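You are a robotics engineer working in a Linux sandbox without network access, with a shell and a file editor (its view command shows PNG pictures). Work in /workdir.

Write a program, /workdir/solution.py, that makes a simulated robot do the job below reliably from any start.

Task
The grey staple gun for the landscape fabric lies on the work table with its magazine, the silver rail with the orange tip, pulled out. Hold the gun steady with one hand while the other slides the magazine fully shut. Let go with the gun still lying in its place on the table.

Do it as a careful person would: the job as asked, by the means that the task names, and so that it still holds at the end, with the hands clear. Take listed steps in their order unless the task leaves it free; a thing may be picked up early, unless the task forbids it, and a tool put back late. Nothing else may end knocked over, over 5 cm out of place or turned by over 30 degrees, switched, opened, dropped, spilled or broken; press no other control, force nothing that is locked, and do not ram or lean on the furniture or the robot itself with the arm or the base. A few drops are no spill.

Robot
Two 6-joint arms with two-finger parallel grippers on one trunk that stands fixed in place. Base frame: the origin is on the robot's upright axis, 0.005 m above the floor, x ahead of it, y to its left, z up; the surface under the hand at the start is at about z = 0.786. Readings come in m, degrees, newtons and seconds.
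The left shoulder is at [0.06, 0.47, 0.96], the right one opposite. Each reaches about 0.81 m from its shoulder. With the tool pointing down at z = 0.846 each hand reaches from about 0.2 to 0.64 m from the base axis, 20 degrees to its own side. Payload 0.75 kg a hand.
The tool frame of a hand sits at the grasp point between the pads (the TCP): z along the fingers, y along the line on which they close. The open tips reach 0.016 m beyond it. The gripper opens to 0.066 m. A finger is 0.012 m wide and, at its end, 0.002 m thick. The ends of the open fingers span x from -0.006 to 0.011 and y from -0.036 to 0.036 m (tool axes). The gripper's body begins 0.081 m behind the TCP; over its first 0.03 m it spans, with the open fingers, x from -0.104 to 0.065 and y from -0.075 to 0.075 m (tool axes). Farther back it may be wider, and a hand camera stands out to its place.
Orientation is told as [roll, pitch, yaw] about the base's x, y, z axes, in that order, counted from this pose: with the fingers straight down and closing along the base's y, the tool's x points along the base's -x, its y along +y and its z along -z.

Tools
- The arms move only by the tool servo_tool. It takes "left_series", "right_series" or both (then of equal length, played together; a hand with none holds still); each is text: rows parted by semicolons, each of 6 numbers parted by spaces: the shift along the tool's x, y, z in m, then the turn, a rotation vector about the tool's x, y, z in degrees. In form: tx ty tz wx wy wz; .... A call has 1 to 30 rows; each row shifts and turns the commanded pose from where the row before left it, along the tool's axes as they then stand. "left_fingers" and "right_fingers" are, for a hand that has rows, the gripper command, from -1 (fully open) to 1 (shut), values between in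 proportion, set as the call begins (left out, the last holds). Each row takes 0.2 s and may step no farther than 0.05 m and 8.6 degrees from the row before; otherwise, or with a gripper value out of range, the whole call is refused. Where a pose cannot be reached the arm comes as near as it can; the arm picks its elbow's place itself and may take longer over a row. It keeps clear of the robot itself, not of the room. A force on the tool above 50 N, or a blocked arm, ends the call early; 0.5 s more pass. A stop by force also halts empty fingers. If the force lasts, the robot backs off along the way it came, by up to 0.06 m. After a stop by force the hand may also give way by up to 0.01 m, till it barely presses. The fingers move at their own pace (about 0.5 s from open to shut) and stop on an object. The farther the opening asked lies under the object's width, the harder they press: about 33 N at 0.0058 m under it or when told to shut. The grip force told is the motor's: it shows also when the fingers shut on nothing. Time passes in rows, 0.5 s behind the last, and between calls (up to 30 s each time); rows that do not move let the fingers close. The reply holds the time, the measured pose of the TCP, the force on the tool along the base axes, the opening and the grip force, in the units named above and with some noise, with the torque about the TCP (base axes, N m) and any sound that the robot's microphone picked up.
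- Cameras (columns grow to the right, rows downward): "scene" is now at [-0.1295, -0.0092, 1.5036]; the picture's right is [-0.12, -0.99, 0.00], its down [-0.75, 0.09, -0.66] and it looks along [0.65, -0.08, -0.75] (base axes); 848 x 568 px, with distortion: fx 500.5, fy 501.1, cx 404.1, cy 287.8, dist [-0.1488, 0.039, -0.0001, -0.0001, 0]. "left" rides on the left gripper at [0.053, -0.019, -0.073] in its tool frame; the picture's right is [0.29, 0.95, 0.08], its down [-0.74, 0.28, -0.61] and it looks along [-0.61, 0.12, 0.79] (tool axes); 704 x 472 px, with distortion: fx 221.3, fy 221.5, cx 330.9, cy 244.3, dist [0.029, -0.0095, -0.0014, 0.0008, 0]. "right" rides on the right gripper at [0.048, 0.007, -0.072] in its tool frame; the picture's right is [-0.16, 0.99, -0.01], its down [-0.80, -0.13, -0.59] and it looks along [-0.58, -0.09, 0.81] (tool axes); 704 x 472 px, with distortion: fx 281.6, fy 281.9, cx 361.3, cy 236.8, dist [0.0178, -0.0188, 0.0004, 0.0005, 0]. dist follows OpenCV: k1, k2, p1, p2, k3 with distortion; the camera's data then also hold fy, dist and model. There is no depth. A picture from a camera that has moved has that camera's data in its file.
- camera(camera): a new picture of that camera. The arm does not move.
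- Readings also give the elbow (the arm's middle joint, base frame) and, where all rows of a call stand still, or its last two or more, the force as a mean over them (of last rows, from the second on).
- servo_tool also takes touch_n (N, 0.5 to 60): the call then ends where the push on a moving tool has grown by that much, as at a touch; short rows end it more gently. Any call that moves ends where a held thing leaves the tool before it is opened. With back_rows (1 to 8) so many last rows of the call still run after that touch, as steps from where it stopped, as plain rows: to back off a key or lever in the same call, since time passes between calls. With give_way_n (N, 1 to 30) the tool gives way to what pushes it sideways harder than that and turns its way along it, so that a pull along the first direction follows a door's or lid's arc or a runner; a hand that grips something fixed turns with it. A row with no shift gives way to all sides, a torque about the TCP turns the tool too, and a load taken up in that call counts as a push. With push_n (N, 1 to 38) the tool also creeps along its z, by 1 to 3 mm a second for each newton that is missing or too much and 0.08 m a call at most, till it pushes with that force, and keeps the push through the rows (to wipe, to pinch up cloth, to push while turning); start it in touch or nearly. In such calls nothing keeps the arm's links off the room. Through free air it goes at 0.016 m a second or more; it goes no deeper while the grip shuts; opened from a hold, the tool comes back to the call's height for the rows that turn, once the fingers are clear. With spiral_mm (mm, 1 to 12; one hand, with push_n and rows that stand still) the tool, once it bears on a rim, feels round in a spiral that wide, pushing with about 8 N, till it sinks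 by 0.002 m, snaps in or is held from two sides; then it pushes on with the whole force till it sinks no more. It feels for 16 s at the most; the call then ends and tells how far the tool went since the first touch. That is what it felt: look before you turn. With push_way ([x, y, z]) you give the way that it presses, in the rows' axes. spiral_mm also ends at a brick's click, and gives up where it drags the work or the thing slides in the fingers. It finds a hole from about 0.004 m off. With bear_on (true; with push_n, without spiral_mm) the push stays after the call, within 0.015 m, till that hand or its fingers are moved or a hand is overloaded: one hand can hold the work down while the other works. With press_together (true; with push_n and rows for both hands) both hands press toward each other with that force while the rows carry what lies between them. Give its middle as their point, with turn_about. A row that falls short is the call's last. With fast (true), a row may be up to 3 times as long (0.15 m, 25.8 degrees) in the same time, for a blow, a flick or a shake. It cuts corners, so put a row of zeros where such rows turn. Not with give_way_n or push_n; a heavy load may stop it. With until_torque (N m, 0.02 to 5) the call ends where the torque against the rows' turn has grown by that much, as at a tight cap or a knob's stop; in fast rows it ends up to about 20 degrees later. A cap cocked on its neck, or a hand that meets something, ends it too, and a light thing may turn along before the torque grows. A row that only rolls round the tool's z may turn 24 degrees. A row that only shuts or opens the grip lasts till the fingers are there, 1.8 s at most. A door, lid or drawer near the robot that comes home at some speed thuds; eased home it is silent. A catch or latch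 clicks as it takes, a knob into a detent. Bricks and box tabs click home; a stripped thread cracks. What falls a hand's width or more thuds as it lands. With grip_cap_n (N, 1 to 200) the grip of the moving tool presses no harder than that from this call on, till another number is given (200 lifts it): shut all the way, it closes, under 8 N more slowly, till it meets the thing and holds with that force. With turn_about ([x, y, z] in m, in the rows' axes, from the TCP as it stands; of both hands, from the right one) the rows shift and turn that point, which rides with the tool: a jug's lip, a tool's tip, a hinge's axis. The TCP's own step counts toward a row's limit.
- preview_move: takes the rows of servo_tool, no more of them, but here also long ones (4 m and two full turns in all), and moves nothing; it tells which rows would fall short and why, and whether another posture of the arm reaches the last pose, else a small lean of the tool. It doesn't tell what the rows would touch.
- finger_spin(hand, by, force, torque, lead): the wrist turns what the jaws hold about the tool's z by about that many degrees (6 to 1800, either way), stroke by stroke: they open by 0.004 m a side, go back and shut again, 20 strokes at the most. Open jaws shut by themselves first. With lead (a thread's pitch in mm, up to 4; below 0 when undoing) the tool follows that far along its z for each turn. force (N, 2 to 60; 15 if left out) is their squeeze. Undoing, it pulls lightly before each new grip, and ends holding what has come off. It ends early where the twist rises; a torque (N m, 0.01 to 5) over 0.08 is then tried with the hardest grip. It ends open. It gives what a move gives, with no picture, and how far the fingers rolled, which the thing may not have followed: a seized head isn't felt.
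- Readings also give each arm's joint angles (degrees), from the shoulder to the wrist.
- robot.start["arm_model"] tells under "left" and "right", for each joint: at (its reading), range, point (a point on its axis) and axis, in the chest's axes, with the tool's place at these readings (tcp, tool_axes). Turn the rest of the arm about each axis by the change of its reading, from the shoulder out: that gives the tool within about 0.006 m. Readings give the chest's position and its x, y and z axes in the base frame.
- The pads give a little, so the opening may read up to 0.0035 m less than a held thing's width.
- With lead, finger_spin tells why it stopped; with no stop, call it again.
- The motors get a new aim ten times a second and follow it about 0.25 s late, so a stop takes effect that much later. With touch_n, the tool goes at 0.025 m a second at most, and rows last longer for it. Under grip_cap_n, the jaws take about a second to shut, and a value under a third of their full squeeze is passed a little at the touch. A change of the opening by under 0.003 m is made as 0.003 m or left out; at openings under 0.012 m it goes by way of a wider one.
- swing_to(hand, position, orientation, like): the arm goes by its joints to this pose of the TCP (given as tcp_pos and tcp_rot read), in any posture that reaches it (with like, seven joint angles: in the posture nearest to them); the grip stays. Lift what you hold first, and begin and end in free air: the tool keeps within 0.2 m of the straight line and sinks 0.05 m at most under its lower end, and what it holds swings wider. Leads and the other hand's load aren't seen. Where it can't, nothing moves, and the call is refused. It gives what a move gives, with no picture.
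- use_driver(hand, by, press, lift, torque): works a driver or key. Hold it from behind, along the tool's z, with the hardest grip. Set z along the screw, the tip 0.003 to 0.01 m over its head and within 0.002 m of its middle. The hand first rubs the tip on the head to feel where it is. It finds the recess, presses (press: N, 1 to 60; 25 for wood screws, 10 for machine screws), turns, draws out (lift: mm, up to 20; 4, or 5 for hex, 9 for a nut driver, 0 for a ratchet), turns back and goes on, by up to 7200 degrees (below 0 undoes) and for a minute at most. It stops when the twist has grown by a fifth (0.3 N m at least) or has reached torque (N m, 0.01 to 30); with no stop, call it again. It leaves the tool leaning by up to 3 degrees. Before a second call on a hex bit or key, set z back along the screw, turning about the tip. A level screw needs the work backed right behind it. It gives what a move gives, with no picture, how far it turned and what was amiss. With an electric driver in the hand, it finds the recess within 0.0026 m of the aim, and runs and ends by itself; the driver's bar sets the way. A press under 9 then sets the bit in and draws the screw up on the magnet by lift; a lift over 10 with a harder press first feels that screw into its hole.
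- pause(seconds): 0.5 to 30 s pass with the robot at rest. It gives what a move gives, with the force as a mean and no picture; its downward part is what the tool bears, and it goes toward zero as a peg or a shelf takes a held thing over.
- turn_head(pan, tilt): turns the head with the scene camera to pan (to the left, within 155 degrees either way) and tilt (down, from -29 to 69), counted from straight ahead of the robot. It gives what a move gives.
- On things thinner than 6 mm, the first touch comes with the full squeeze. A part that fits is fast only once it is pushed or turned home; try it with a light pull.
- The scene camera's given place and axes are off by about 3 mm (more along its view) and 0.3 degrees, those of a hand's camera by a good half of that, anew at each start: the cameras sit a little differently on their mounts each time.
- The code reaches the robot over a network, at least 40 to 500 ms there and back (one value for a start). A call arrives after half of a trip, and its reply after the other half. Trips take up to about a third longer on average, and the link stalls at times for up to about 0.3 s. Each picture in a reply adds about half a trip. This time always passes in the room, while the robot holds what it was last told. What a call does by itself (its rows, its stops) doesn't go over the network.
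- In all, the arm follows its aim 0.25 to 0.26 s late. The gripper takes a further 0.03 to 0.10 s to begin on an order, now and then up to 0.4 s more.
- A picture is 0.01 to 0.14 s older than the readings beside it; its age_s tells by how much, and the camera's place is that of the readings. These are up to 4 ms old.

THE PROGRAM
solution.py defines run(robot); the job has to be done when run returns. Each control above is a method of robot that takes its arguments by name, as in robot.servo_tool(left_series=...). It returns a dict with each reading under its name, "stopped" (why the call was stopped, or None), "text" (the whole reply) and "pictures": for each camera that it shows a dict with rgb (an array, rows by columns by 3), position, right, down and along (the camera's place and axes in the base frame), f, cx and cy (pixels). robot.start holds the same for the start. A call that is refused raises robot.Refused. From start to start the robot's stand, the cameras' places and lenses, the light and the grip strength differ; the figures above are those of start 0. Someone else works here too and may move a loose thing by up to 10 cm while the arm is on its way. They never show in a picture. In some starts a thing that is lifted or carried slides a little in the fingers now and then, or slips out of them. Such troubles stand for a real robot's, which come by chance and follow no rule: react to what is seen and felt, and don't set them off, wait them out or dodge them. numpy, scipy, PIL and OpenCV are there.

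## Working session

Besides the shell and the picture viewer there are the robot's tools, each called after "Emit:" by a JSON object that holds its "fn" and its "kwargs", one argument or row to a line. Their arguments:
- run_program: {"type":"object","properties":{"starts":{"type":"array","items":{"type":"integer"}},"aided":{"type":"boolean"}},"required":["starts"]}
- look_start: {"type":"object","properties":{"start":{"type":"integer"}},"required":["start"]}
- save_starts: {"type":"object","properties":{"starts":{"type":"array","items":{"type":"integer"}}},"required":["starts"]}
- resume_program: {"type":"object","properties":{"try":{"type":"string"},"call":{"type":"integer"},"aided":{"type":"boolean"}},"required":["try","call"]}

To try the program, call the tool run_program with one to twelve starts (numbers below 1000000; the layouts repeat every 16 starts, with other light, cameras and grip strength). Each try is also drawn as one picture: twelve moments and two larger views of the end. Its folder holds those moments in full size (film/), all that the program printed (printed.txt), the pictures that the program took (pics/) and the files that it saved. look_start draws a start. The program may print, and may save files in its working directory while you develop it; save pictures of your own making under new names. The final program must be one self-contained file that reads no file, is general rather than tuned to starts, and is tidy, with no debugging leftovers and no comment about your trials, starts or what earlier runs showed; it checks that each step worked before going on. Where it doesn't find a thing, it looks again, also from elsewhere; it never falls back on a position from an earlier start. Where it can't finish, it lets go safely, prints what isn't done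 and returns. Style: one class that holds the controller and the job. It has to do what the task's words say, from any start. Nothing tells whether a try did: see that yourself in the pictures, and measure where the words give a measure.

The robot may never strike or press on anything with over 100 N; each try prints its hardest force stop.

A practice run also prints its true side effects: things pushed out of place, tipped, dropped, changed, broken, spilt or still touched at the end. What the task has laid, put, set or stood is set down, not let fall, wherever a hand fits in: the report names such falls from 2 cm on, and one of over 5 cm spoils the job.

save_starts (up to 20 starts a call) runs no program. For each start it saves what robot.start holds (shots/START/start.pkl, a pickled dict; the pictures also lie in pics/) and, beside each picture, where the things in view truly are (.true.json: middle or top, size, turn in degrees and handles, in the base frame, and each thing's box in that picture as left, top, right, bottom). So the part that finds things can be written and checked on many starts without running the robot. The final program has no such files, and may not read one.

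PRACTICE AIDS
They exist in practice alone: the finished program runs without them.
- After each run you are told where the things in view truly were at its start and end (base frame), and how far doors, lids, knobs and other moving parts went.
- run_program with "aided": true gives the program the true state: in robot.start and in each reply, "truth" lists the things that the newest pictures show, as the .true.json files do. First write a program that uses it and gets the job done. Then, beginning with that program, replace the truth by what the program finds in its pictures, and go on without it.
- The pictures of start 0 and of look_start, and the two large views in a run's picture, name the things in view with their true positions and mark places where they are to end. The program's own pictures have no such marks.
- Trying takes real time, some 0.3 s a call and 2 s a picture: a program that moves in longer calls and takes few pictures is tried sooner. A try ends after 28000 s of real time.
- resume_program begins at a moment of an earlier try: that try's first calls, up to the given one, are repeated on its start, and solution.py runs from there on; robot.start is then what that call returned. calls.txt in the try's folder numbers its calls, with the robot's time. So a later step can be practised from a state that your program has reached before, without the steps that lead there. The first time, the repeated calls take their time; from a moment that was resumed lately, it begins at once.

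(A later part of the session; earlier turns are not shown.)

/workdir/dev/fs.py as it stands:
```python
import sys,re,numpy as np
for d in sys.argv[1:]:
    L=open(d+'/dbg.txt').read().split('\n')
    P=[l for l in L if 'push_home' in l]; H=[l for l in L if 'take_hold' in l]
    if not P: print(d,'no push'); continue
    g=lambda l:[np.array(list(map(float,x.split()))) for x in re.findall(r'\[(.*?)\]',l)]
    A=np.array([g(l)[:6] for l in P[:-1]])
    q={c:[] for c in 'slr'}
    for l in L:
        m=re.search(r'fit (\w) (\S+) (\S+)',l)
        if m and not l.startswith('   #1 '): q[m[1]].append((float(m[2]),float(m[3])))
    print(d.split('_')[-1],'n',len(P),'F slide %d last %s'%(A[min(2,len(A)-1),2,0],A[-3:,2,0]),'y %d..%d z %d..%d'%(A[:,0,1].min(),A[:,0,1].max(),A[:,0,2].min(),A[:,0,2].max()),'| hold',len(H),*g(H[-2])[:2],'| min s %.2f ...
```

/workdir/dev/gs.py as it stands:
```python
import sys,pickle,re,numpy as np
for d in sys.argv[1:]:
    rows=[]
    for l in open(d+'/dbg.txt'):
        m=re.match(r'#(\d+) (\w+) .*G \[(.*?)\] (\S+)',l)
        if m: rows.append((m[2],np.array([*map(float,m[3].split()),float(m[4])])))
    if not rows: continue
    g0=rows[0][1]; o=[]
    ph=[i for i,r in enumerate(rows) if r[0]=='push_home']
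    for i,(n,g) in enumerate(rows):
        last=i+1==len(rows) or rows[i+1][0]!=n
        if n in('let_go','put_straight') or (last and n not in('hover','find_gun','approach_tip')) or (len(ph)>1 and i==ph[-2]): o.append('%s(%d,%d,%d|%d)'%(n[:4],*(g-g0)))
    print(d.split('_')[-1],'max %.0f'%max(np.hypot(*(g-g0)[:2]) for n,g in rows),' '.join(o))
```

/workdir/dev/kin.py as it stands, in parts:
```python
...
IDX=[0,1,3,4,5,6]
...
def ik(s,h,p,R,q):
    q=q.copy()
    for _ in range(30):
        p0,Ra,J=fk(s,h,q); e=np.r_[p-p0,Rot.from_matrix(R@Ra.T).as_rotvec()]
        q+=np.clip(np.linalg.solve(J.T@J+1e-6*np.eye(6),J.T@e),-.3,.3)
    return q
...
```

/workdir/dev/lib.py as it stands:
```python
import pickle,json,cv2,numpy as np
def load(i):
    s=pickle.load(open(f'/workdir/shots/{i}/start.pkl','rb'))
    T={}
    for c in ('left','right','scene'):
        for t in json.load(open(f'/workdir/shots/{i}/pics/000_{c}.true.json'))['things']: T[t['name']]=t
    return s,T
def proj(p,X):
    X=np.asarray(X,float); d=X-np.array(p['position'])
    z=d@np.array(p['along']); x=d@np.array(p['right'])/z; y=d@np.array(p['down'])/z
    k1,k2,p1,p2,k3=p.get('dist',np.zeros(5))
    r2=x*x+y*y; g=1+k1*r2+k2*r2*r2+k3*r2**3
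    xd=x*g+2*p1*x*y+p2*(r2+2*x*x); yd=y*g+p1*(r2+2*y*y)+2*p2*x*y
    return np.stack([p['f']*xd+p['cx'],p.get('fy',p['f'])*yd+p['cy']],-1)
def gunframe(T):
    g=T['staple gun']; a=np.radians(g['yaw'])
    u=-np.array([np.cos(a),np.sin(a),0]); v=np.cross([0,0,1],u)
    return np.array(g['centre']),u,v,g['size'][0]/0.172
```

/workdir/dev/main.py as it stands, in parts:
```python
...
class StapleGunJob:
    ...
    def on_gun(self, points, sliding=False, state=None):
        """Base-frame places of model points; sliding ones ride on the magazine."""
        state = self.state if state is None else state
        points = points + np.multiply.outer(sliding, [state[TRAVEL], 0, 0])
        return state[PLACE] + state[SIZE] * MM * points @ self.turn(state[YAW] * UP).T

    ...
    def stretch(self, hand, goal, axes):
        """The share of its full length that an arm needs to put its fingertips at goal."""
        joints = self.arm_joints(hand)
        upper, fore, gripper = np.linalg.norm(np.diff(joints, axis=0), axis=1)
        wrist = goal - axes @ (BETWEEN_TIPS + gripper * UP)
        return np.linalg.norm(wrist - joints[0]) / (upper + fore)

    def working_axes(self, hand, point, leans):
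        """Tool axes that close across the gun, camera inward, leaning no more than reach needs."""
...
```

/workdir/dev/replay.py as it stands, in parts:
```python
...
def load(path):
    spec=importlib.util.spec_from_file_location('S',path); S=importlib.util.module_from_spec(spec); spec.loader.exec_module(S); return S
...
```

Emit:
{"fn": "run_program", "kwargs": {
  "starts": [17,33,49,65,16,37,1003,2008,40013,50014,612351,777780],
  "aided": true
}}

```text
start 17: the program ran to its end; ended at 50 s after 69 calls; force stops 0; side effects: none; picture: runs/008_start17/film.png
truly, at the start (base frame, m): staple gun middle [0.44, 0.166, 0.894], turned 83.0 degrees; staple magazine middle [0.489, 0.004, 0.894], slid to 0.1069 (shut 0.0, open 0.112); staple gun lever middle [0.359, 0.162, 0.894], turned to -0.0 degrees (shut 0.0, open 27.0); magazine catch middle [0.462, -0.049, 0.894], slid to -0.0 (shut 0.0, open 0.005); spray can cap middle [0.655, 0.207, 1.133], turned 98.0 degrees; wasp spray can middle [0.655, 0.207, 1.01], turned 98.0 degrees; sanding block middle [0.504, 0.525, 0.895], turned -97.0 degrees; staple strip middle [0.732, 0.339, 0.888], turned -102.0 degrees
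truly, at the end (base frame, m): staple gun middle [0.443, 0.172, 0.894], turned 82.0 degrees; staple magazine middle [0.504, 0.115, 0.894], slid to 0.0008 (shut 0.0, open 0.112); magazine catch middle [0.475, 0.062, 0.894], slid to -0.0 (shut 0.0, open 0.005); staple gun lever middle [0.362, 0.17, 0.894], turned to -0.0 degrees (shut 0.0, open 27.0); wasp spray can middle [0.655, 0.207, 1.01], turned 98.0 degrees; spray can cap middle [0.655, 0.207, 1.133], turned 98.0 degrees; staple strip middle [0.753, 0.334, 0.888], turned -102.0 degrees; sanding block middle [0.504, 0.525, 0.895], turned -97.0 degrees
truly, parts that move: staple magazine slides from 0 (shut) to 112 (open) mm: 106.9 at the start, 0.8 to 106.9 on the way, 0.8 at the end; staple gun lever turns from 0 (shut) to 27 (open) degrees: -0 at the start, -0 to -0 on the way, -0 at the end; magazine catch slides from 0 (shut) to 5 (open) mm: -0 at the start, -0 to -0 on the way, -0 at the end
#58 push_home t40 {'heard': 'thud'}
The magazine is shut and the gun lies on the table.
fmax 40

start 33: the program ran to its end; ended at 65 s after 64 calls; force stops 0; side effects: none; picture: runs/008_start33/film.png
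truly, at the start (base frame, m): staple gun middle [0.44, 0.166, 0.894], turned 83.0 degrees; staple magazine middle [0.489, 0.004, 0.894], slid to 0.1069 (shut 0.0, open 0.112); staple gun lever middle [0.359, 0.162, 0.894], turned to -0.0 degrees (shut 0.0, open 27.0); magazine catch middle [0.462, -0.049, 0.894], slid to -0.0 (shut 0.0, open 0.005); spray can cap middle [0.655, 0.207, 1.133], turned 98.0 degrees; wasp spray can middle [0.655, 0.207, 1.01], turned 98.0 degrees
truly, at the end (base frame, m): staple gun middle [0.439, 0.171, 0.894], turned 82.0 degrees; staple magazine middle [0.5, 0.113, 0.894], slid to 0.0008 (shut 0.0, open 0.112); magazine catch middle [0.472, 0.061, 0.894], slid to -0.0 (shut 0.0, open 0.005); staple gun lever middle [0.358, 0.169, 0.894], turned to -0.0 degrees (shut 0.0, open 27.0); wasp spray can middle [0.655, 0.207, 1.01], turned 98.0 degrees; spray can cap middle [0.655, 0.207, 1.133], turned 98.0 degrees; staple strip middle [0.753, 0.334, 0.888], turned -102.0 degrees; sanding block middle [0.504, 0.525, 0.895], turned -97.0 degrees
truly, parts that move: staple magazine slides from 0 (shut) to 112 (open) mm: 106.9 at the start, 0.8 to 106.9 on the way, 0.8 at the end; staple gun lever turns from 0 (shut) to 27 (open) degrees: -0 at the start, -0 to -0 on the way, -0 at the end; magazine catch slides from 0 (shut) to 5 (open) mm: -0 at the start, -0 to -0 on the way, -0 at the end
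The magazine is shut and the gun lies on the table.
fmax 38

start 49: the program ran to its end; ended at 74 s after 68 calls; force stops 0; side effects: none; picture: runs/008_start49/film.png
truly, at the start (base frame, m): staple gun middle [0.44, 0.166, 0.894], turned 83.0 degrees; staple magazine middle [0.489, 0.004, 0.894], slid to 0.1069 (shut 0.0, open 0.112); staple gun lever middle [0.359, 0.162, 0.894], turned to -0.0 degrees (shut 0.0, open 27.0); magazine catch middle [0.462, -0.049, 0.894], slid to -0.0 (shut 0.0, open 0.005); spray can cap middle [0.655, 0.207, 1.133], turned 98.0 degrees; wasp spray can middle [0.655, 0.207, 1.01], turned 98.0 degrees
truly, at the end (base frame, m): staple gun middle [0.443, 0.173, 0.894], turned 83.0 degrees; staple magazine middle [0.504, 0.116, 0.894], slid to 0.0008 (shut 0.0, open 0.112); magazine catch middle [0.477, 0.063, 0.894], slid to -0.0 (shut 0.0, open 0.005); staple gun lever middle [0.362, 0.17, 0.894], turned to -0.0 degrees (shut 0.0, open 27.0); wasp spray can middle [0.655, 0.207, 1.01], turned 98.0 degrees; spray can cap middle [0.655, 0.207, 1.133], turned 98.0 degrees; sanding block middle [0.504, 0.525, 0.895], turned -97.0 degrees
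truly, parts that move: staple magazine slides from 0 (shut) to 112 (open) mm: 106.9 at the start, 0.8 to 106.9 on the way, 0.8 at the end; staple gun lever turns from 0 (shut) to 27 (open) degrees: -0 at the start, -0 to -0 on the way, -0 at the end; magazine catch slides from 0 (shut) to 5 (open) mm: -0 at the start, -0 to -0 on the way, -0 at the end
#57 push_home t60 {'heard': 'thud'}
The magazine is shut and the gun lies on the table.
fmax 42

start 65: the program ran to its end; ended at 57 s after 71 calls; force stops 0; side effects: none; picture: runs/008_start65/film.png
truly, at the start (base frame, m): staple gun middle [0.44, 0.166, 0.894], turned 83.0 degrees; staple magazine middle [0.489, 0.004, 0.894], slid to 0.1069 (shut 0.0, open 0.112); staple gun lever middle [0.359, 0.162, 0.894], turned to -0.0 degrees (shut 0.0, open 27.0); magazine catch middle [0.462, -0.049, 0.894], slid to -0.0 (shut 0.0, open 0.005); wasp spray can middle [0.655, 0.207, 1.01], turned 98.0 degrees; spray can cap middle [0.655, 0.207, 1.133], turned 98.0 degrees; sanding block middle [0.504, 0.525, 0.895], turned -97.0 degrees
truly, at the end (base frame, m): staple gun middle [0.438, 0.172, 0.894], turned 82.0 degrees; staple magazine middle [0.498, 0.114, 0.894], slid to 0.0008 (shut 0.0, open 0.112); magazine catch middle [0.47, 0.061, 0.894], slid to -0.0 (shut 0.0, open 0.005); staple gun lever middle [0.357, 0.17, 0.894], turned to -0.0 degrees (shut 0.0, open 27.0); wasp spray can middle [0.655, 0.207, 1.01], turned 98.0 degrees; spray can cap middle [0.655, 0.207, 1.133], turned 98.0 degrees; staple box middle [0.743, 0.336, 0.888], turned -102.0 degrees; sanding block middle [0.504, 0.525, 0.895], turned -97.0 degrees
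truly, parts that move: staple magazine slides from 0 (shut) to 112 (open) mm: 106.9 at the start, 0.8 to 106.9 on the way, 0.8 at the end; staple gun lever turns from 0 (shut) to 27 (open) degrees: -0 at the start, -0 to -0 on the way, -0 at the end; magazine catch slides from 0 (shut) to 5 (open) mm: -0 at the start, -0 to -0 on the way, -0 at the end
The magazine is shut and the gun lies on the table.
fmax 39

start 16: the program ran to its end; ended at 46 s after 64 calls; force stops 0; side effects: none; picture: runs/008_start16/film.png
truly, at the start (base frame, m): staple gun middle [0.398, 0.014, 0.8], turned 83.0 degrees; staple magazine middle [0.442, -0.131, 0.8], slid to 0.0957 (shut 0.0, open 0.101); magazine catch middle [0.417, -0.179, 0.8], slid to -0.0 (shut 0.0, open 0.005); staple gun lever middle [0.325, 0.011, 0.8], turned to -0.0 degrees (shut 0.0, open 27.0); walnut stain tin middle [0.66, -0.182, 0.843], turned 145.0 degrees; sanding block middle [0.456, 0.338, 0.799], turned -97.0 degrees; staple strip middle [0.654, 0.203, 0.794], turned -117.0 degrees; staple box middle [0.662, 0.199, 0.794], turned -117.0 degrees; staple strip middle [0.67, 0.195, 0.794], turned -117.0 degrees
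truly, at the end (base frame, m): staple gun middle [0.403, 0.016, 0.8], turned 85.0 degrees; staple magazine middle [0.46, -0.034, 0.8], slid to 0.0007 (shut 0.0, open 0.101); magazine catch middle [0.436, -0.082, 0.8], slid to -0.0 (shut 0.0, open 0.005); staple gun lever middle [0.33, 0.011, 0.8], turned to -0.0 degrees (shut 0.0, open 27.0); walnut stain tin middle [0.66, -0.182, 0.843], turned 145.0 degrees; sanding block middle [0.456, 0.338, 0.799], turned -97.0 degrees; herb box middle [0.87, 0.082, 0.856], turned -95.0 degrees
truly, parts that move: staple magazine slides from 0 (shut) to 101 (open) mm: 95.7 at the start, 0.7 to 95.7 on the way, 0.7 at the end; magazine catch slides from 0 (shut) to 5 (open) mm: -0 at the start, -0 to -0 on the way, -0 at the end; staple gun lever turns from 0 (shut) to 27 (open) degrees: -0 at the start, -0 to -0 on the way, -0 at the end
The magazine is shut and the gun lies on the table.
fmax 32

start 37: the program ran to its end; ended at 61 s after 64 calls; force stops 0; side effects: none; picture: runs/008_start37/film.png
truly, at the start (base frame, m): staple gun middle [0.392, 0.127, 0.864], turned 96.0 degrees; staple magazine middle [0.473, -0.019, 0.864], slid to 0.1079 (shut 0.0, open 0.108); staple gun lever middle [0.317, 0.107, 0.864], turned to -0.0 degrees (shut 0.0, open 27.0); magazine catch middle [0.459, -0.075, 0.864], slid to -0.0 (shut 0.0, open 0.005); walnut stain tin middle [0.658, 0.205, 0.909], turned -74.0 degrees; sanding block middle [0.377, 0.478, 0.864], turned -84.0 degrees
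truly, at the end (base frame, m): staple gun middle [0.393, 0.13, 0.864], turned 97.0 degrees; staple magazine middle [0.463, 0.091, 0.864], slid to 0.0008 (shut 0.0, open 0.108); magazine catch middle [0.45, 0.035, 0.864], slid to -0.0 (shut 0.0, open 0.005); staple gun lever middle [0.318, 0.108, 0.864], turned to -0.0 degrees (shut 0.0, open 27.0); walnut stain tin middle [0.658, 0.205, 0.909], turned -74.0 degrees; oak stain tin middle [0.702, -0.006, 0.909], turned -18.0 degrees; staple strip middle [0.624, 0.407, 0.858], turned -97.0 degrees; staple box middle [0.634, 0.406, 0.858], turned -97.0 degrees; sanding block middle [0.377, 0.478, 0.864], turned -84.0 degrees
truly, parts that move: staple magazine slides from 0 (shut) to 108 (open) mm: 107.9 at the start, 0.8 to 107.9 on the way, 0.8 at the end; staple gun lever turns from 0 (shut) to 27 (open) degrees: -0 at the start, -0 to -0 on the way, -0 at the end; magazine catch slides from 0 (shut) to 5 (open) mm: -0 at the start, -0 to -0 on the way, -0 at the end
The magazine is shut and the gun lies on the table.
fmax 36

start 1003: the program ran to its end; ended at 64 s after 62 calls; force stops 0; side effects: none; picture: runs/008_start1003/film.png
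truly, at the start (base frame, m): staple gun middle [0.373, 0.118, 0.856], turned 85.0 degrees; staple magazine middle [0.426, -0.042, 0.856], slid to 0.1085 (shut 0.0, open 0.109); staple gun lever middle [0.295, 0.112, 0.856], turned to -0.0 degrees (shut 0.0, open 27.0); magazine catch middle [0.401, -0.094, 0.856], slid to -0.0 (shut 0.0, open 0.005); oak stain tin middle [0.656, 0.205, 0.901], turned 22.0 degrees; sanding block middle [0.424, 0.468, 0.857], turned -95.0 degrees; staple strip middle [0.666, 0.369, 0.849], turned -140.0 degrees; staple strip middle [0.68, 0.353, 0.849], turned -140.0 degrees
truly, at the end (base frame, m): staple gun middle [0.374, 0.123, 0.856], turned 85.0 degrees; staple magazine middle [0.435, 0.07, 0.856], slid to 0.0008 (shut 0.0, open 0.109); magazine catch middle [0.41, 0.018, 0.856], slid to -0.0 (shut 0.0, open 0.005); staple gun lever middle [0.296, 0.117, 0.856], turned to -0.0 degrees (shut 0.0, open 27.0); oak stain tin middle [0.656, 0.205, 0.901], turned 22.0 degrees; sanding block middle [0.424, 0.468, 0.857], turned -95.0 degrees
truly, parts that move: staple magazine slides from 0 (shut) to 109 (open) mm: 108.5 at the start, 0.8 to 108.5 on the way, 0.8 at the end; staple gun lever turns from 0 (shut) to 27 (open) degrees: -0 at the start, -0 to -0 on the way, -0 at the end; magazine catch slides from 0 (shut) to 5 (open) mm: -0 at the start, -0 to -0 on the way, -0 at the end
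The magazine is shut and the gun lies on the table.
fmax 36

start 2008: the program ran to its end; ended at 43 s after 62 calls; force stops 0; side effects: none; picture: runs/008_start2008/film.png
truly, at the start (base frame, m): staple gun middle [0.408, 0.093, 0.78], turned 93.0 degrees; staple magazine middle [0.475, -0.046, 0.78], slid to 0.0991 (shut 0.0, open 0.099); staple gun lever middle [0.338, 0.078, 0.78], turned to -0.0 degrees (shut 0.0, open 27.0); magazine catch middle [0.459, -0.096, 0.78], slid to -0.0 (shut 0.0, open 0.005); putty tin middle [0.653, 0.209, 0.821], turned -57.0 degrees; sanding block middle [0.412, 0.415, 0.78], turned -87.0 degrees; grease tin middle [0.666, 0.05, 0.837], turned 67.0 degrees; staple strip middle [0.622, 0.347, 0.774], turned -139.0 degrees; staple strip middle [0.633, 0.334, 0.774], turned -139.0 degrees; staple box middle [0.627, 0.341, 0.775], turned -139.0 degrees
truly, at the end (base frame, m): staple gun middle [0.407, 0.101, 0.78], turned 93.0 degrees; staple magazine middle [0.469, 0.06, 0.78], slid to 0.0007 (shut 0.0, open 0.099); magazine catch middle [0.453, 0.01, 0.78], slid to -0.0 (shut 0.0, open 0.005); staple gun lever middle [0.338, 0.085, 0.78], turned to -0.0 degrees (shut 0.0, open 27.0); grease tin middle [0.666, 0.05, 0.837], turned 67.0 degrees; putty tin middle [0.653, 0.209, 0.821], turned -57.0 degrees; staple strip middle [0.633, 0.334, 0.774], turned -139.0 degrees; staple box middle [0.627, 0.341, 0.775], turned -139.0 degrees; staple strip middle [0.622, 0.347, 0.774], turned -139.0 degrees; sanding block middle [0.412, 0.415, 0.78], turned -87.0 degrees; herb box middle [0.857, 0.187, 0.835], turned -88.0 degrees
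truly, parts that move: staple magazine slides from 0 (shut) to 99 (open) mm: 99.1 at the start, 0.7 to 99.1 on the way, 0.7 at the end; staple gun lever turns from 0 (shut) to 27 (open) degrees: -0 at the start, -0 to -0 on the way, -0 at the end; magazine catch slides from 0 (shut) to 5 (open) mm: -0 at the start, -0 to -0 on the way, -0 at the end
The magazine is shut and the gun lies on the table.
fmax 33

start 40013: the program ran to its end; ended at 44 s after 59 calls; force stops 0; side effects: none; picture: runs/008_start40013/film.png
truly, at the start (base frame, m): staple gun middle [0.367, 0.133, 0.77], turned 93.0 degrees; staple magazine middle [0.431, 0.004, 0.77], slid to 0.0894 (shut 0.0, open 0.097); magazine catch middle [0.415, -0.044, 0.77], slid to -0.0 (shut 0.0, open 0.005); staple gun lever middle [0.298, 0.119, 0.77], turned to -0.0 degrees (shut 0.0, open 27.0); sanding block middle [0.372, 0.449, 0.77], turned -87.0 degrees; staple strip middle [0.581, 0.348, 0.764], turned -127.0 degrees; staple box middle [0.588, 0.343, 0.764], turned -127.0 degrees; staple strip middle [0.595, 0.338, 0.764], turned -127.0 degrees; wood glue bottle middle [0.589, 0.461, 0.906], turned -139.0 degrees
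truly, at the end (base frame, m): staple gun middle [0.367, 0.137, 0.77], turned 94.0 degrees; staple magazine middle [0.428, 0.098, 0.77], slid to 0.0007 (shut 0.0, open 0.097); magazine catch middle [0.413, 0.049, 0.77], slid to -0.0 (shut 0.0, open 0.005); staple gun lever middle [0.299, 0.121, 0.77], turned to -0.0 degrees (shut 0.0, open 27.0); sanding block middle [0.372, 0.449, 0.77], turned -87.0 degrees; wood glue bottle middle [0.589, 0.461, 0.906], turned -139.0 degrees; herb box middle [0.817, 0.228, 0.824], turned -87.0 degrees
truly, parts that move: staple magazine slides from 0 (shut) to 97 (open) mm: 89.4 at the start, 0.7 to 89.4 on the way, 0.7 at the end; magazine catch slides from 0 (shut) to 5 (open) mm: -0 at the start, -0 to -0 on the way, -0 at the end; staple gun lever turns from 0 (shut) to 27 (open) degrees: -0 at the start, -0 to -0 on the way, -0 at the end
The magazine is shut and the gun lies on the table.
fmax 36

start 50014: the program ran to its end; ended at 48 s after 64 calls; force stops 0; side effects: none; picture: runs/008_start50014/film.png
truly, at the start (base frame, m): staple gun middle [0.372, 0.105, 0.909], turned 93.0 degrees; staple magazine middle [0.448, -0.053, 0.909], slid to 0.1131 (shut 0.0, open 0.113); staple gun lever middle [0.292, 0.089, 0.909], turned to -0.0 degrees (shut 0.0, open 27.0); magazine catch middle [0.429, -0.11, 0.909], slid to -0.0 (shut 0.0, open 0.005); spray can cap middle [0.63, 0.249, 1.069], turned -97.0 degrees; black paint can middle [0.63, 0.249, 0.985], turned -97.0 degrees; sanding block middle [0.378, 0.473, 0.908], turned -87.0 degrees; filler tin middle [0.667, -0.037, 0.963], turned -147.0 degrees
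truly, at the end (base frame, m): staple gun middle [0.376, 0.11, 0.909], turned 92.0 degrees; staple magazine middle [0.446, 0.064, 0.909], slid to 0.0008 (shut 0.0, open 0.113); magazine catch middle [0.427, 0.007, 0.909], slid to -0.0 (shut 0.0, open 0.005); staple gun lever middle [0.296, 0.094, 0.909], turned to -0.0 degrees (shut 0.0, open 27.0); filler tin middle [0.667, -0.037, 0.963], turned -147.0 degrees; black paint can middle [0.63, 0.249, 0.985], turned -97.0 degrees; spray can cap middle [0.63, 0.249, 1.069], turned -97.0 degrees; sanding block middle [0.378, 0.473, 0.908], turned -87.0 degrees
truly, parts that move: staple magazine slides from 0 (shut) to 113 (open) mm: 113.1 at the start, 0.8 to 113.1 on the way, 0.8 at the end; staple gun lever turns from 0 (shut) to 27 (open) degrees: -0 at the start, -0 to -0 on the way, -0 at the end; magazine catch slides from 0 (shut) to 5 (open) mm: -0 at the start, -0 to -0 on the way, -0 at the end
The magazine is shut and the gun lies on the table.
fmax 34

start 612351: the program ran to its end; ended at 47 s after 62 calls; force stops 0; side effects: none; picture: runs/008_start612351/film.png
truly, at the start (base frame, m): staple gun middle [0.363, 0.151, 0.773], turned 92.0 degrees; staple magazine middle [0.427, 0.013, 0.773], slid to 0.0979 (shut 0.0, open 0.098); spray can cap middle [0.627, 0.264, 0.981], turned 119.0 degrees; wasp spray can middle [0.627, 0.264, 0.873], turned 119.0 degrees; magazine catch middle [0.41, -0.036, 0.773], slid to -0.0 (shut 0.0, open 0.005); sanding block middle [0.371, 0.469, 0.773], turned -88.0 degrees; staple strip middle [0.593, 0.379, 0.766], turned -58.0 degrees; staple box middle [0.601, 0.384, 0.766], turned -58.0 degrees; staple strip middle [0.61,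 0.389, 0.766], turned -58.0 degrees; staple gun lever middle [0.294, 0.137, 0.773], turned to -0.0 degrees (shut 0.0, open 27.0); herb box middle [0.818, 0.242, 0.827], turned -88.0 degrees
truly, at the end (base frame, m): staple gun middle [0.363, 0.154, 0.773], turned 92.0 degrees; staple magazine middle [0.424, 0.114, 0.773], slid to 0.0007 (shut 0.0, open 0.098); magazine catch middle [0.408, 0.064, 0.773], slid to -0.0 (shut 0.0, open 0.005); staple gun lever middle [0.294, 0.14, 0.773], turned to -0.0 degrees (shut 0.0, open 27.0); wasp spray can middle [0.627, 0.264, 0.873], turned 119.0 degrees; spray can cap middle [0.627, 0.264, 0.981], turned 119.0 degrees; staple box middle [0.601, 0.384, 0.766], turned -58.0 degrees; sanding block middle [0.371, 0.469, 0.773], turned -88.0 degrees; herb box middle [0.818, 0.242, 0.827], turned -88.0 degrees
truly, parts that move: staple magazine slides from 0 (shut) to 98 (open) mm: 97.9 at the start, 0.7 to 97.9 on the way, 0.7 at the end; magazine catch slides from 0 (shut) to 5 (open) mm: -0 at the start, -0 to -0 on the way, -0 at the end; staple gun lever turns from 0 (shut) to 27 (open) degrees: -0 at the start, -0 to -0 on the way, -0 at the end
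The magazine is shut and the gun lies on the table.
fmax 34

start 777780: the program ran to its end; ended at 42 s after 62 calls; force stops 0; side effects: none; picture: runs/008_start777780/film.png
truly, at the start (base frame, m): staple gun middle [0.378, 0.094, 0.809], turned 94.0 degrees; staple magazine middle [0.449, -0.042, 0.809], slid to 0.0966 (shut 0.0, open 0.102); staple gun lever middle [0.306, 0.078, 0.809], turned to -0.0 degrees (shut 0.0, open 27.0); magazine catch middle [0.433, -0.094, 0.809], slid to -0.0 (shut 0.0, open 0.005); spray can cap middle [0.662, -0.086, 0.968], turned 140.0 degrees; sanding block middle [0.376, 0.426, 0.808], turned -86.0 degrees; wood sealer can middle [0.662, -0.086, 0.884], turned 140.0 degrees; staple strip middle [0.604, 0.314, 0.803], turned -76.0 degrees; staple box middle [0.613, 0.317, 0.803], turned -76.0 degrees; staple strip middle [0.623, 0.319, 0.803], turned -76.0 degrees
truly, at the end (base frame, m): staple gun middle [0.377, 0.099, 0.809], turned 94.0 degrees; staple magazine middle [0.442, 0.06, 0.809], slid to 0.0008 (shut 0.0, open 0.102); magazine catch middle [0.427, 0.008, 0.809], slid to -0.0 (shut 0.0, open 0.005); staple gun lever middle [0.306, 0.082, 0.809], turned to -0.0 degrees (shut 0.0, open 27.0); wood sealer can middle [0.662, -0.086, 0.884], turned 140.0 degrees; spray can cap middle [0.662, -0.086, 0.968], turned 140.0 degrees; staple box middle [0.613, 0.317, 0.803], turned -76.0 degrees; sanding block middle [0.376, 0.426, 0.808], turned -86.0 degrees; herb box middle [0.852, 0.16, 0.865], turned -83.0 degrees
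truly, parts that move: staple magazine slides from 0 (shut) to 102 (open) mm: 96.6 at the start, 0.8 to 96.6 on the way, 0.8 at the end; staple gun lever turns from 0 (shut) to 27 (open) degrees: -0 at the start, -0 to -0 on the way, -0 at the end; magazine catch slides from 0 (shut) to 5 (open) mm: -0 at the start, -0 to -0 on the way, -0 at the end
The magazine is shut and the gun lies on the table.
fmax 40
```

```bash
cd /workdir && python3 dev/gs.py runs/008_*; python3 dev/fs.py runs/008_*
```

```text
start1003 max 6 take(-1,1,0|0) push(1,5,0|0) push(2,6,0|0) shut(1,5,0|0) let_(1,5,0|0) let_(1,5,0|0)
start16 max 6 take(1,-1,0|0) push(5,2,0|1) push(5,3,0|1) shut(5,3,0|1) let_(4,2,0|1) let_(5,2,0|2)
start17 max 8 take(0,0,0|1) push(3,7,0|0) push(4,7,0|0) shut(3,6,0|-1) let_(3,6,0|-1) let_(3,6,0|-1)
start2008 max 8 take(-2,0,0|0) push(-1,7,0|1) push(0,8,0|0) shut(-1,8,0|0) let_(-1,8,0|0) let_(-1,8,0|0)
start33 max 8 take(-3,1,0|0) push(1,8,0|0) push(1,7,0|0) shut(0,5,0|-1) let_(-1,5,0|-1) let_(-1,5,0|-1)
start37 max 3 take(0,0,0|0) push(1,2,0|1) push(1,3,0|1) shut(1,3,0|1) let_(1,3,0|1) let_(1,3,0|1)
start40013 max 4 take(-1,0,0|-1) push(0,4,0|1) push(1,4,0|1) shut(0,4,0|1) let_(0,4,0|1) let_(0,4,0|1)
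start49 max 8 take(-1,0,0|0) push(2,6,0|0) push(3,7,0|0) shut(3,7,0|0) let_(3,7,0|0) let_(3,7,0|0)
start50014 max 6 take(1,1,0|0) push(3,5,0|-1) push(4,5,0|-1) shut(4,5,0|-1) let_(4,5,0|-1) let_(4,5,0|-1)
start612351 max 3 take(-2,0,0|0) push(0,3,0|0) push(1,3,0|1) shut(1,3,0|0) let_(0,3,0|0) let_(0,3,0|0)
start65 max 13 take(-1,0,0|0) push(1,13,0|1) push(2,12,0|0) shut(1,11,0|-1) put_(-2,6,0|-1) let_(-2,6,0|-1) let_(-2,6,0|-1)
start777780 max 6 take(-3,1,0|0) push(-1,5,0|0) push(-1,6,0|0) shut(-1,5,0|0) let_(-1,5,0|0) let_(-1,5,0|0)
start1003 n 15 F slide 13 last [28. 30. 33.] y 0..3 z -2..1 | hold 5 [ 2.  0. -0.] [ 3.  2. 10.] | min s 0.72 l 0.82 rtip 0.79 SB 0
start16 n 15 F slide 9 last [23. 27. 30.] y -1..2 z -2..1 | hold 6 [1. 2. 3.] [ 1.  2. 12.] | min s 0.74 l 0.90 rtip 0.79 SB 0
start17 n 17 F slide 16 last [32. 34. 39.] y -1..6 z -3..1 | hold 5 [ 2.  2. -2.] [3. 1. 9.] | min s 0.81 l 0.85 rtip 0.95 SB 0
start2008 n 15 F slide 11 last [26. 27. 28.] y -1..3 z -2..1 | hold 5 [-0. -0.  2.] [ 3.  2. 11.] | min s 0.71 l 0.90 rtip 0.90 SB 0
start33 n 16 F slide 17 last [31. 33. 37.] y 1..5 z -2..1 | hold 5 [ 0.  1. -1.] [3. 1. 7.] | min s 0.74 l 0.86 rtip 0.92 SB 0
start37 n 16 F slide 11 last [27. 29. 33.] y -2..3 z -2..1 | hold 5 [ 0. -0.  1.] [3. 1. 9.] | min s 0.80 l 0.87 rtip 0.79 SB 0
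start40013 n 15 F slide 13 last [26. 29. 32.] y 0..3 z -2..1 | hold 4 [-2. -1.  0.] [ 0. -1.  7.] | min s 0.74 l 0.85 rtip 1.00 SB 0
start49 n 18 F slide 15 last [32. 36. 41.] y 0..9 z -3..0 | hold 5 [ 0. -1. -0.] [2. 1. 7.] | min s 0.81 l 0.84 rtip 0.95 SB 0
start50014 n 16 F slide 10 last [24. 28. 30.] y -4..3 z -2..1 | hold 5 [ 0.  0. -0.] [ 2. -1.  8.] | min s 0.76 l 0.92 rtip 0.84 SB 0
start612351 n 15 F slide 10 last [26. 26. 31.] y -1..2 z -3..0 | hold 5 [-2. -2. -2.] [0. 1. 6.] | min s 0.73 l 0.87 rtip 0.95 SB 0
start65 n 17 F slide 16 last [32. 33. 38.] y 0..4 z -3..1 | hold 5 [ 0. -0. -1.] [0. 2. 8.] | min s 0.80 l 0.86 rtip 0.90 SB 0
start777780 n 15 F slide 11 last [26. 28. 34.] y -2..3 z -2..1 | hold 5 [ 3. -3.  0.] [4. 0. 9.] | min s 0.76 l 0.87 rtip 0.90 SB 0
```

```bash
cd /workdir && cat > dev/slip.py <<'EOF'
import sys,pickle,numpy as np
np.set_printoptions(precision=1,suppress=True,linewidth=200)
for d in sys.argv[1:]:
    L=pickle.load(open(d+'/log.pkl','rb')); o=[];p0=None
    for n,(c,k,r) in enumerate(L):
        T={t['name']:t for t in r.get('truth',[])}
        if c=='servo_tool' and r['left_finger_force']>5 and 'staple gun' in T:
            p=np.array(r['left_tcp_pos']); g=np.array(T['staple gun']['centre'])
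            if p0 is None: p0,g0,ff,op=p,g,r['left_finger_force'],r['left_opening']
            o.append('%d/%d'%(round((g-g0)[1]*1000),round((p-p0)[1]*1000)))
    print(d.split('_')[-1],ff,op,' '.join(o[-15:]))
EOF
python3 dev/slip.py runs/00[678]_*; grep -v ' fit ' runs/008_start65/dbg.txt | tail -18
```

```text
start0 33.1 0.037 0/0 0/0 0/0 0/0 0/0 0/0 0/0 1/1 1/2 2/2 4/4 4/4 4/4 4/4 1/0
start1 33.2 0.039 0/0 0/0 0/0 1/1 1/1 2/2 4/4 4/4 5/4 5/4 5/4 5/4 3/2 3/2 -3/-5
start10 24.2 0.0349 0/0 0/0 0/0 0/0 0/0 0/0 2/2 4/4 6/5 6/5 6/5 7/5 5/3 5/3 2/0
start14 32.8 0.0398 -1/0 -1/0 -1/0 -1/0 -1/0 0/1 1/1 2/2 2/2 3/3 4/3 5/4 4/3 4/3 1/-1
start15 33.1 0.0341 0/0 0/0 0/0 0/0 0/0 0/0 0/0 0/1 0/1 1/1 1/2 1/2 2/4 2/4 2/3
start2 32.5 0.0337 0/0 0/-1 0/0 0/0 0/0 0/0 0/0 0/0 1/2 2/2 3/3 4/4 3/3 3/3 0/-2
start3 31.9 0.0338 0/0 0/0 0/0 0/0 0/0 0/0 0/0 1/1 1/1 1/1 1/1 2/3 3/3 3/3 3/3
start4 33.0 0.0353 0/0 0/0 0/0 0/0 0/0 1/0 1/1 1/1 1/2 1/2 2/2 3/3 4/4 4/4 4/4
start5 32.6 0.0381 0/0 0/0 0/0 0/0 1/1 1/1 2/1 2/1 4/3 4/3 4/3 4/3 4/3 4/3 4/3
start7 32.4 0.0345 0/0 0/0 0/0 0/0 0/0 0/0 0/0 0/1 0/1 2/3 4/4 5/5 5/4 5/4 2/-1
start8 31.3 0.0353 0/0 0/0 0/0 0/0 0/0 0/0 0/0 0/0 3/3 3/3 5/5 7/5 7/5 7/5 1/-1
start9 25.8 0.0342 0/0 0/0 0/0 0/0 0/0 1/1 1/2 2/2 3/3 3/3 4/3 4/4 4/4 4/4 -1/-1
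start0 33.2 0.0364 0/0 0/0 0/0 0/0 0/0 0/0 1/1 1/1 2/2 2/2 3/3 3/3 3/3 2/1 2/0
start17 23.3 0.0274 -5/-9 -5/-9 -5/-9 -4/-8 -4/-7 -3/-6 -1/-5 -1/-4 0/-4 0/-4 0/-4 1/-3 2/-3 -3/-8 -3/-8
start18 28.0 0.0333 0/0 0/0 0/0 0/0 0/0 0/1 0/1 0/1 1/1 1/2 2/2 3/3 4/5 3/3 3/3
start22 33.1 0.036 0/0 0/0 0/0 0/-1 0/-1 0/0 0/1 0/1 0/1 0/1 1/1 2/3 3/3 3/2 3/2
start23 32.9 0.033 0/0 0/0 0/0 0/0 0/0 0/0 1/0 1/0 1/0 1/0 1/1 3/3 3/3 3/3 3/3
start24 32.6 0.0348 0/0 0/0 1/1 2/1 2/1 3/2 4/4 5/4 6/5 6/5 6/5 6/3 5/3 5/3 1/-1
start26 22.6 0.0342 0/0 0/0 0/0 0/0 0/0 1/1 1/2 1/2 2/2 2/2 2/2 3/2 3/3 3/3 3/3
start27 32.7 0.0378 0/0 0/0 0/0 0/1 2/2 2/2 2/2 3/2 4/3 6/4 7/5 8/5 6/3 6/3 1/-1
start28 29.3 0.035 0/-1 0/-1 0/0 0/0 0/0 0/0 1/1 1/2 3/2 4/3 5/4 7/6 7/5 5/2 5/2
start29 32.1 0.0343 0/0 0/0 0/0 0/0 0/0 1/1 2/1 3/2 3/2 4/3 4/3 4/3 4/3 4/2 4/2
start30 33.2 0.0385 0/0 0/0 0/0 0/0 0/1 0/1 1/1 1/2 1/2 1/2 1/2 3/3 2/3 2/2 2/2
start31 20.7 0.0332 0/0 0/0 0/0 0/0 -1/0 0/0 0/0 0/1 1/1 1/2 2/2 3/3 5/3 5/2 5/2
start1003 33.3 0.0385 0/0 0/0 0/0 0/0 0/0 0/0 0/0 1/1 1/1 2/3 3/3 4/4 5/5 4/3 4/3
start16 31.7 0.0368 0/0 0/0 0/0 0/0 0/0 0/0 1/0 1/1 1/1 1/1 2/2 3/4 4/4 4/4 4/4
start17 22.9 0.0396 0/0 0/0 0/0 0/0 0/0 1/1 3/3 5/4 5/4 5/4 6/5 7/6 7/5 6/4 6/4
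start2008 23.7 0.0351 0/0 0/0 0/0 0/0 0/0 0/1 0/1 1/1 2/2 2/3 3/4 7/4 8/3 8/2 8/2
start33 32.7 0.0389 0/0 0/0 0/0 0/0 1/1 2/2 2/2 3/2 5/5 5/5 6/5 7/6 6/5 4/2 4/2
start37 33.8 0.0365 0/0 0/0 0/0 0/0 0/0 0/0 0/0 0/0 0/0 0/0 1/1 2/2 3/3 3/3 3/3
start40013 21.5 0.0344 0/0 0/0 0/0 0/0 0/0 0/0 0/0 1/1 1/1 2/2 3/3 4/3 4/2 4/1 4/1
start49 33.0 0.0391 0/0 0/0 0/0 0/0 1/0 2/1 3/3 4/4 5/4 6/4 6/4 6/5 7/6 7/5 7/5
start50014 32.9 0.0394 0/0 0/0 0/0 0/0 0/1 1/1 1/1 2/2 3/3 3/3 3/3 4/4 4/4 4/4 4/4
start612351 27.4 0.0346 0/0 0/0 0/0 0/0 0/0 0/0 0/1 0/1 0/1 1/1 1/2 3/3 3/4 3/3 3/3
start65 23.2 0.0392 0/0 0/0 1/1 2/1 2/1 2/1 3/2 4/3 7/5 10/7 13/7 12/5 11/3 11/3 6/-4
start777780 33.5 0.0356 -1/0 -1/0 -1/0 -1/0 -1/0 0/2 0/2 0/2 1/2 2/3 3/3 4/4 5/5 4/5 4/5
#38 push_home t32 | r [34.  2. -1.] lag [2. 1. 3.] F [18. -7.  3.] | l [ 2.  2. -1.] lag [0. 2. 7.] F [-2. -1.  6.] op 0.0392 G [439. 166. 894.] 83.0 
#40 push_home t34 | r [28.  1.  1.] lag [1. 0. 4.] F [18. -8.  2.] | l [ 2.  3. -1.] lag [-0.  2.  7.] F [-4. -5.  6.] op 0.0392 G [439. 166. 894.] 83.0 
#42 push_home t35 | r [24.  3. -1.] lag [3. 2. 3.] F [21. -8.  2.] | l [ 2.  3. -1.] lag [-0.  2.  7.] F [-2. -2.  6.] op 0.0392 G [439. 166. 894.] 83.0 
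#44 push_home t36 | r [20.  4.  0.] lag [5. 4. 3.] F [21. -7.  2.] | l [ 2.  3. -1.] lag [-1.  2.  7.] F [-0.  2.  6.] op 0.0392 G [439. 167. 894.] 84.0 
#46 push_home t38 | r [17.  3. -2.] lag [7. 6. 2.] F [25. -8.  2.] | l [ 2.  3. -2.] lag [-2.  3.  7.] F [1. 5. 8.] op 0.0392 G [439. 168. 894.] 84.0 
#48 push_home t39 | r [14.  3. -1.] lag [10.  8.  0.] F [26. -8.  2.] | l [ 3.  3. -2.] lag [-3.  4.  7.] F [ 4. 12. 10.] op 0.0392 G [440. 168. 894.] 84.0 
#50 push_home t40 | r [11.  3.  1.] lag [12. 11.  1.] F [28. -9.  2.] | l [ 3.  3. -2.] lag [-4.  5.  7.] F [-3.  4.  8.] op 0.0392 G [440. 168. 894.] 84.0 
#52 push_home t41 | r [ 7.  4. -2.] lag [13. 13. -0.] F [28. -8.  1.] | l [ 2.  3. -2.] lag [-7.  6.  7.] F [ 1. 11. 11.] op 0.039 G [440. 169. 894.] 84.0 
#54 push_home t43 | r [ 3.  2. -1.] lag [15. 14. -1.] F [31. -8.  2.] | l [ 2.  3. -2.] lag [-9.  7.  6.] F [-6. -1.  7.] op 0.0392 G [440. 170. 894.] 84.0 
#56 push_home t44 | r [-1.  2. -1.] lag [15. 15. -3.] F [32. -9.  1.] | l [ 0.  4. -3.] lag [-14.   8.   5.] F [-11.  -4.   5.] op 0.0392 G [441. 173. 894.] 84.0 
#58 push_home t46 | r [-2.  4. -1.] lag [17. 19. -3.] F [33. -9.  1.] | l [ 2.  3. -3.] lag [-20.   8.   5.] F [-19. -13.   2.] op 0.039 G [441. 176. 894.] 84.0 
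#60 push_home t47 | r [-3.  4. -1.] lag [19. 22. -4.] F [ 38. -10.   2.] | l [ 3.  4. -5.] lag [-26.  10.   4.] F [-21. -11.   3.] op 0.0394 G [441. 179. 894.] 84.0 
#62 push_home t49 | r [ 3.  4. -8.] lag [ 2.  1. -7.] F [-12.   5.   1.] | l [ 9.  4. -5.] lag [-5.  4.  3.] F [ 1. 10.  8.] op 0.039 G [442. 178. 894.] 83.0 
#63 shut_magazine t50 | r [30.  1. -3.] lag [  0.  -1. -21.] F [-21.  11.  -6.] G [441. 177. 894.] 82.0 
#64 shut_magazine t51 | r [47.  4. 40.] lag [ -3.   1. -19.] F [-18.  10.  -4.] G [441. 177. 894.] 82.0 
#67 put_back t53 | l [17.  0. -5.] lag [-4.  0.  3.] F [-11. -17.   1.] op 0.039 G [438. 172. 894.] 82.0 
#69 let_go t54 | l [ 8.  0. -5.] lag [ 2. -0.  3.] F [3. 2. 5.] op 0.0541 G [438. 172. 894.] 82.0 
#70 let_go t57 | l [ 6. -1. 90.] lag [ -1.  -3. -18.] F [ 1. -1. -9.] op 0.0541 | r [39.  2. 89.] lag [ -1.   0. -23.] F [-10.   7.  -5.] G [438. 172. 894.] 82.0 
```

```bash
cd /workdir && cat > dev/reach2.py <<'EOF'
import sys,glob; sys.path[:0]=['dev']
from lib import load as ld
from replay import load
from kin import *
S=load('dev/main.py')
np.set_printoptions(precision=2,suppress=True,linewidth=220)
class Rb: pass
def truth(T):
    g=T['staple gun'];k=g['size'][0]/.172
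    return np.array([*g['centre'][:2],g['foot_top_z'][0],np.radians(g['yaw']-180),k,100])
M=[]
HP=np.array([44,55.3,14.5])
for i in range(20):
    s,T=ld(i); r=Rb(); r.start=s; j=S.StapleGunJob(r); j.state=np.zeros(24); j.state[:6]=truth(T); j.holder,j.pusher=S.HANDS
    for h in S.HANDS: t,A=j.mounts[h]; M.append(-t@A)
    o=[]
    if i>15: continue
    for lean in [(15,18),(20,18),(25,18)]:
        A=j.working_axes('left',HP,[lean]); st=j.stretch('left',j.on_gun(HP),A); q=np.radians(s['left_joint angles'])[IDX]
        w=[]
        for z in (.1,.035,0):
            q=ik(s,'left',j.on_gun(HP)+z*S.UP-A@S.BETWEEN_TIPS,A,q); w+=list(np.degrees(q[3:5]))
        o.append('%.2f %3.0f %3.0f, %3.0f %3.0f j7 %3.0f'%(st,*w[2:],np.degrees(q[5])))
    print(i,j.state[:3],'%.0f'%np.degrees(j.state[3]),' | '.join(o))
M=np.array(M)*1000; print(M.min(0),M.mean(0),M.max(0))
for a in (15,20,25,35,40): 
    e=M[:,0]*np.cos(np.radians(a))+(M[:,2]-16)*np.sin(np.radians(a)); print(a,e.min(),e.mean(),e.max())
EOF
python3 dev/reach2.py; python3 -c "
import pickle,cv2,numpy as np
ims=[]
for d in ('008_start16','008_start40013','008_start2008','008_start65'):
    import glob
    f=sorted(glob.glob('runs/%s/film/*'%d)); print([x.split('/')[-1] for x in f])
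    L=pickle.load(open('runs/%s/log.pkl'%d,'rb'))
    P=[r['pictures']['scene']['rgb'] for c,k,r in L if c=='camera' and k['camera']=='scene']
    im=P[-1][...,::-1]; h,w=im.shape[:2]; c=im[int(.1*h):int(.65*h),int(.2*w):int(.75*w)]
    ims.append(cv2.resize((255*(c/255.)**.55).astype(np.uint8),(900,600),interpolation=cv2.INTER_CUBIC))
cv2.imwrite('dev/x.png',np.vstack([np.hstack(ims[:2]),np.hstack(ims[2:])]))
"
```

```text
0 [0.4  0.01 0.79] -97 0.91  -3  51,  -3  46 j7 135 | 0.89   3  44,   3  40 j7 129 | 0.87  11  38,  12  34 j7 121
1 [0.44 0.17 0.88] -97 0.82   5  53,   5  47 j7 116 | 0.81  12  49,  13  44 j7 108 | 0.79  20  47,  22  41 j7  99
2 [0.32 0.12 0.75] -94 0.69  -8  25,  -9  20 j7 145 | 0.67   3  19,   4  14 j7 130 | 0.65  23  15,  34  10 j7  99
3 [0.37 0.14 0.76] -91 0.72  -4  29,  -4  24 j7 137 | 0.70   7  24,   8  19 j7 123 | 0.69  23  20,  30  15 j7 101
4 [0.38 0.09 0.79] -86 0.79  -8  40,  -9  35 j7 147 | 0.77  -2  33,  -2  28 j7 141 | 0.75   7  27,   8  22 j7 130
5 [0.39 0.13 0.85] -84 0.79  -6  46,  -6  41 j7 143 | 0.76  -0  40,  -0  35 j7 137 | 0.74   7  34,   9  29 j7 128
6 [0.37 0.12 0.79] -88 0.75  -6  35,  -7  30 j7 144 | 0.72   1  29,   1  24 j7 134 | 0.70  12  24,  15  19 j7 119
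7 [0.31 0.1  0.76] -89 0.71 -13  29, -15  24 j7 157 | 0.68  -7  22,  -8  17 j7 149 | 0.66   6  16,   8  11 j7 132
8 [0.41 0.09 0.77] -87 0.82  -6  38,  -6  34 j7 142 | 0.80   1  32,   1  27 j7 134 | 0.78  11  26,  13  22 j7 122
9 [0.38 0.06 0.78] -91 0.83  -6  41,  -6  36 j7 143 | 0.81   0  34,   0  30 j7 136 | 0.79   9  29,  11  24 j7 125
10 [0.35 0.07 0.77] -89 0.79  -9  36, -10  32 j7 150 | 0.77  -3  29,  -4  25 j7 144 | 0.74   6  23,   7  18 j7 132
11 [0.37 0.12 0.84] -95 0.77  -1  44,  -1  39 j7 131 | 0.76   6  39,   7  33 j7 123 | 0.74  16  35,  18  29 j7 111
12 [0.38 0.11 0.8 ] -87 0.77  -7  38,  -7  33 j7 144 | 0.75  -0  32,  -0  27 j7 137 | 0.73  10  26,  12  21 j7 124
13 [0.37 0.13 0.76] -87 0.72  -8  29,  -9  24 j7 146 | 0.70   1  22,   1  17 j7 134 | 0.68  17  17,  23  12 j7 112
14 [0.37 0.1  0.89] -87 0.82  -5  55,  -6  49 j7 143 | 0.79  -0  48,  -1  42 j7 138 | 0.77   6  42,   6  37 j7 131
15 [0.36 0.15 0.76] -88 0.70  -6  27,  -8  22 j7 142 | 0.68   4  21,   6  16 j7 128 | 0.66  22  17,  31  12 j7 101
[ 44.4  -17.54 -75.03] [ 48.16   0.3  -72.28] [ 53.51  18.99 -69.32]
15 20.355227392721492 23.666803252106934 28.48957868835239
20 11.948927562044851 15.058279900443818 19.694878491940514
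25 3.1737786775812538 6.3351539463003235 10.750288378112188
35 -14.573088386538586 -11.188985806422034 -7.315644004588542
40 -23.313840160908327 -19.8566303201178 -16.29949361952039
['00_0s.png', '01_0s.png', '02_5s.png', '03_7s.png', '04_8s.png', '05_9s.png', '06_20s.png', '07_26s.png', '08_32s.png', '09_39s.png', '10_42s.png', '11_46s.png']
['00_0s.png', '01_0s.png', '02_4s.png', '03_6s.png', '04_8s.png', '05_13s.png', '06_18s.png', '07_24s.png', '08_30s.png', '09_38s.png', '10_40s.png', '11_44s.png']
['00_0s.png', '01_0s.png', '02_4s.png', '03_6s.png', '04_8s.png', '05_9s.png', '06_19s.png', '07_24s.png', '08_30s.png', '09_37s.png', '10_39s.png', '11_43s.png']
['00_0s.png', '01_0s.png', '02_9s.png', '03_11s.png', '04_13s.png', '05_20s.png', '06_26s.png', '07_36s.png', '08_41s.png', '09_47s.png', '10_53s.png', '11_57s.png']
```

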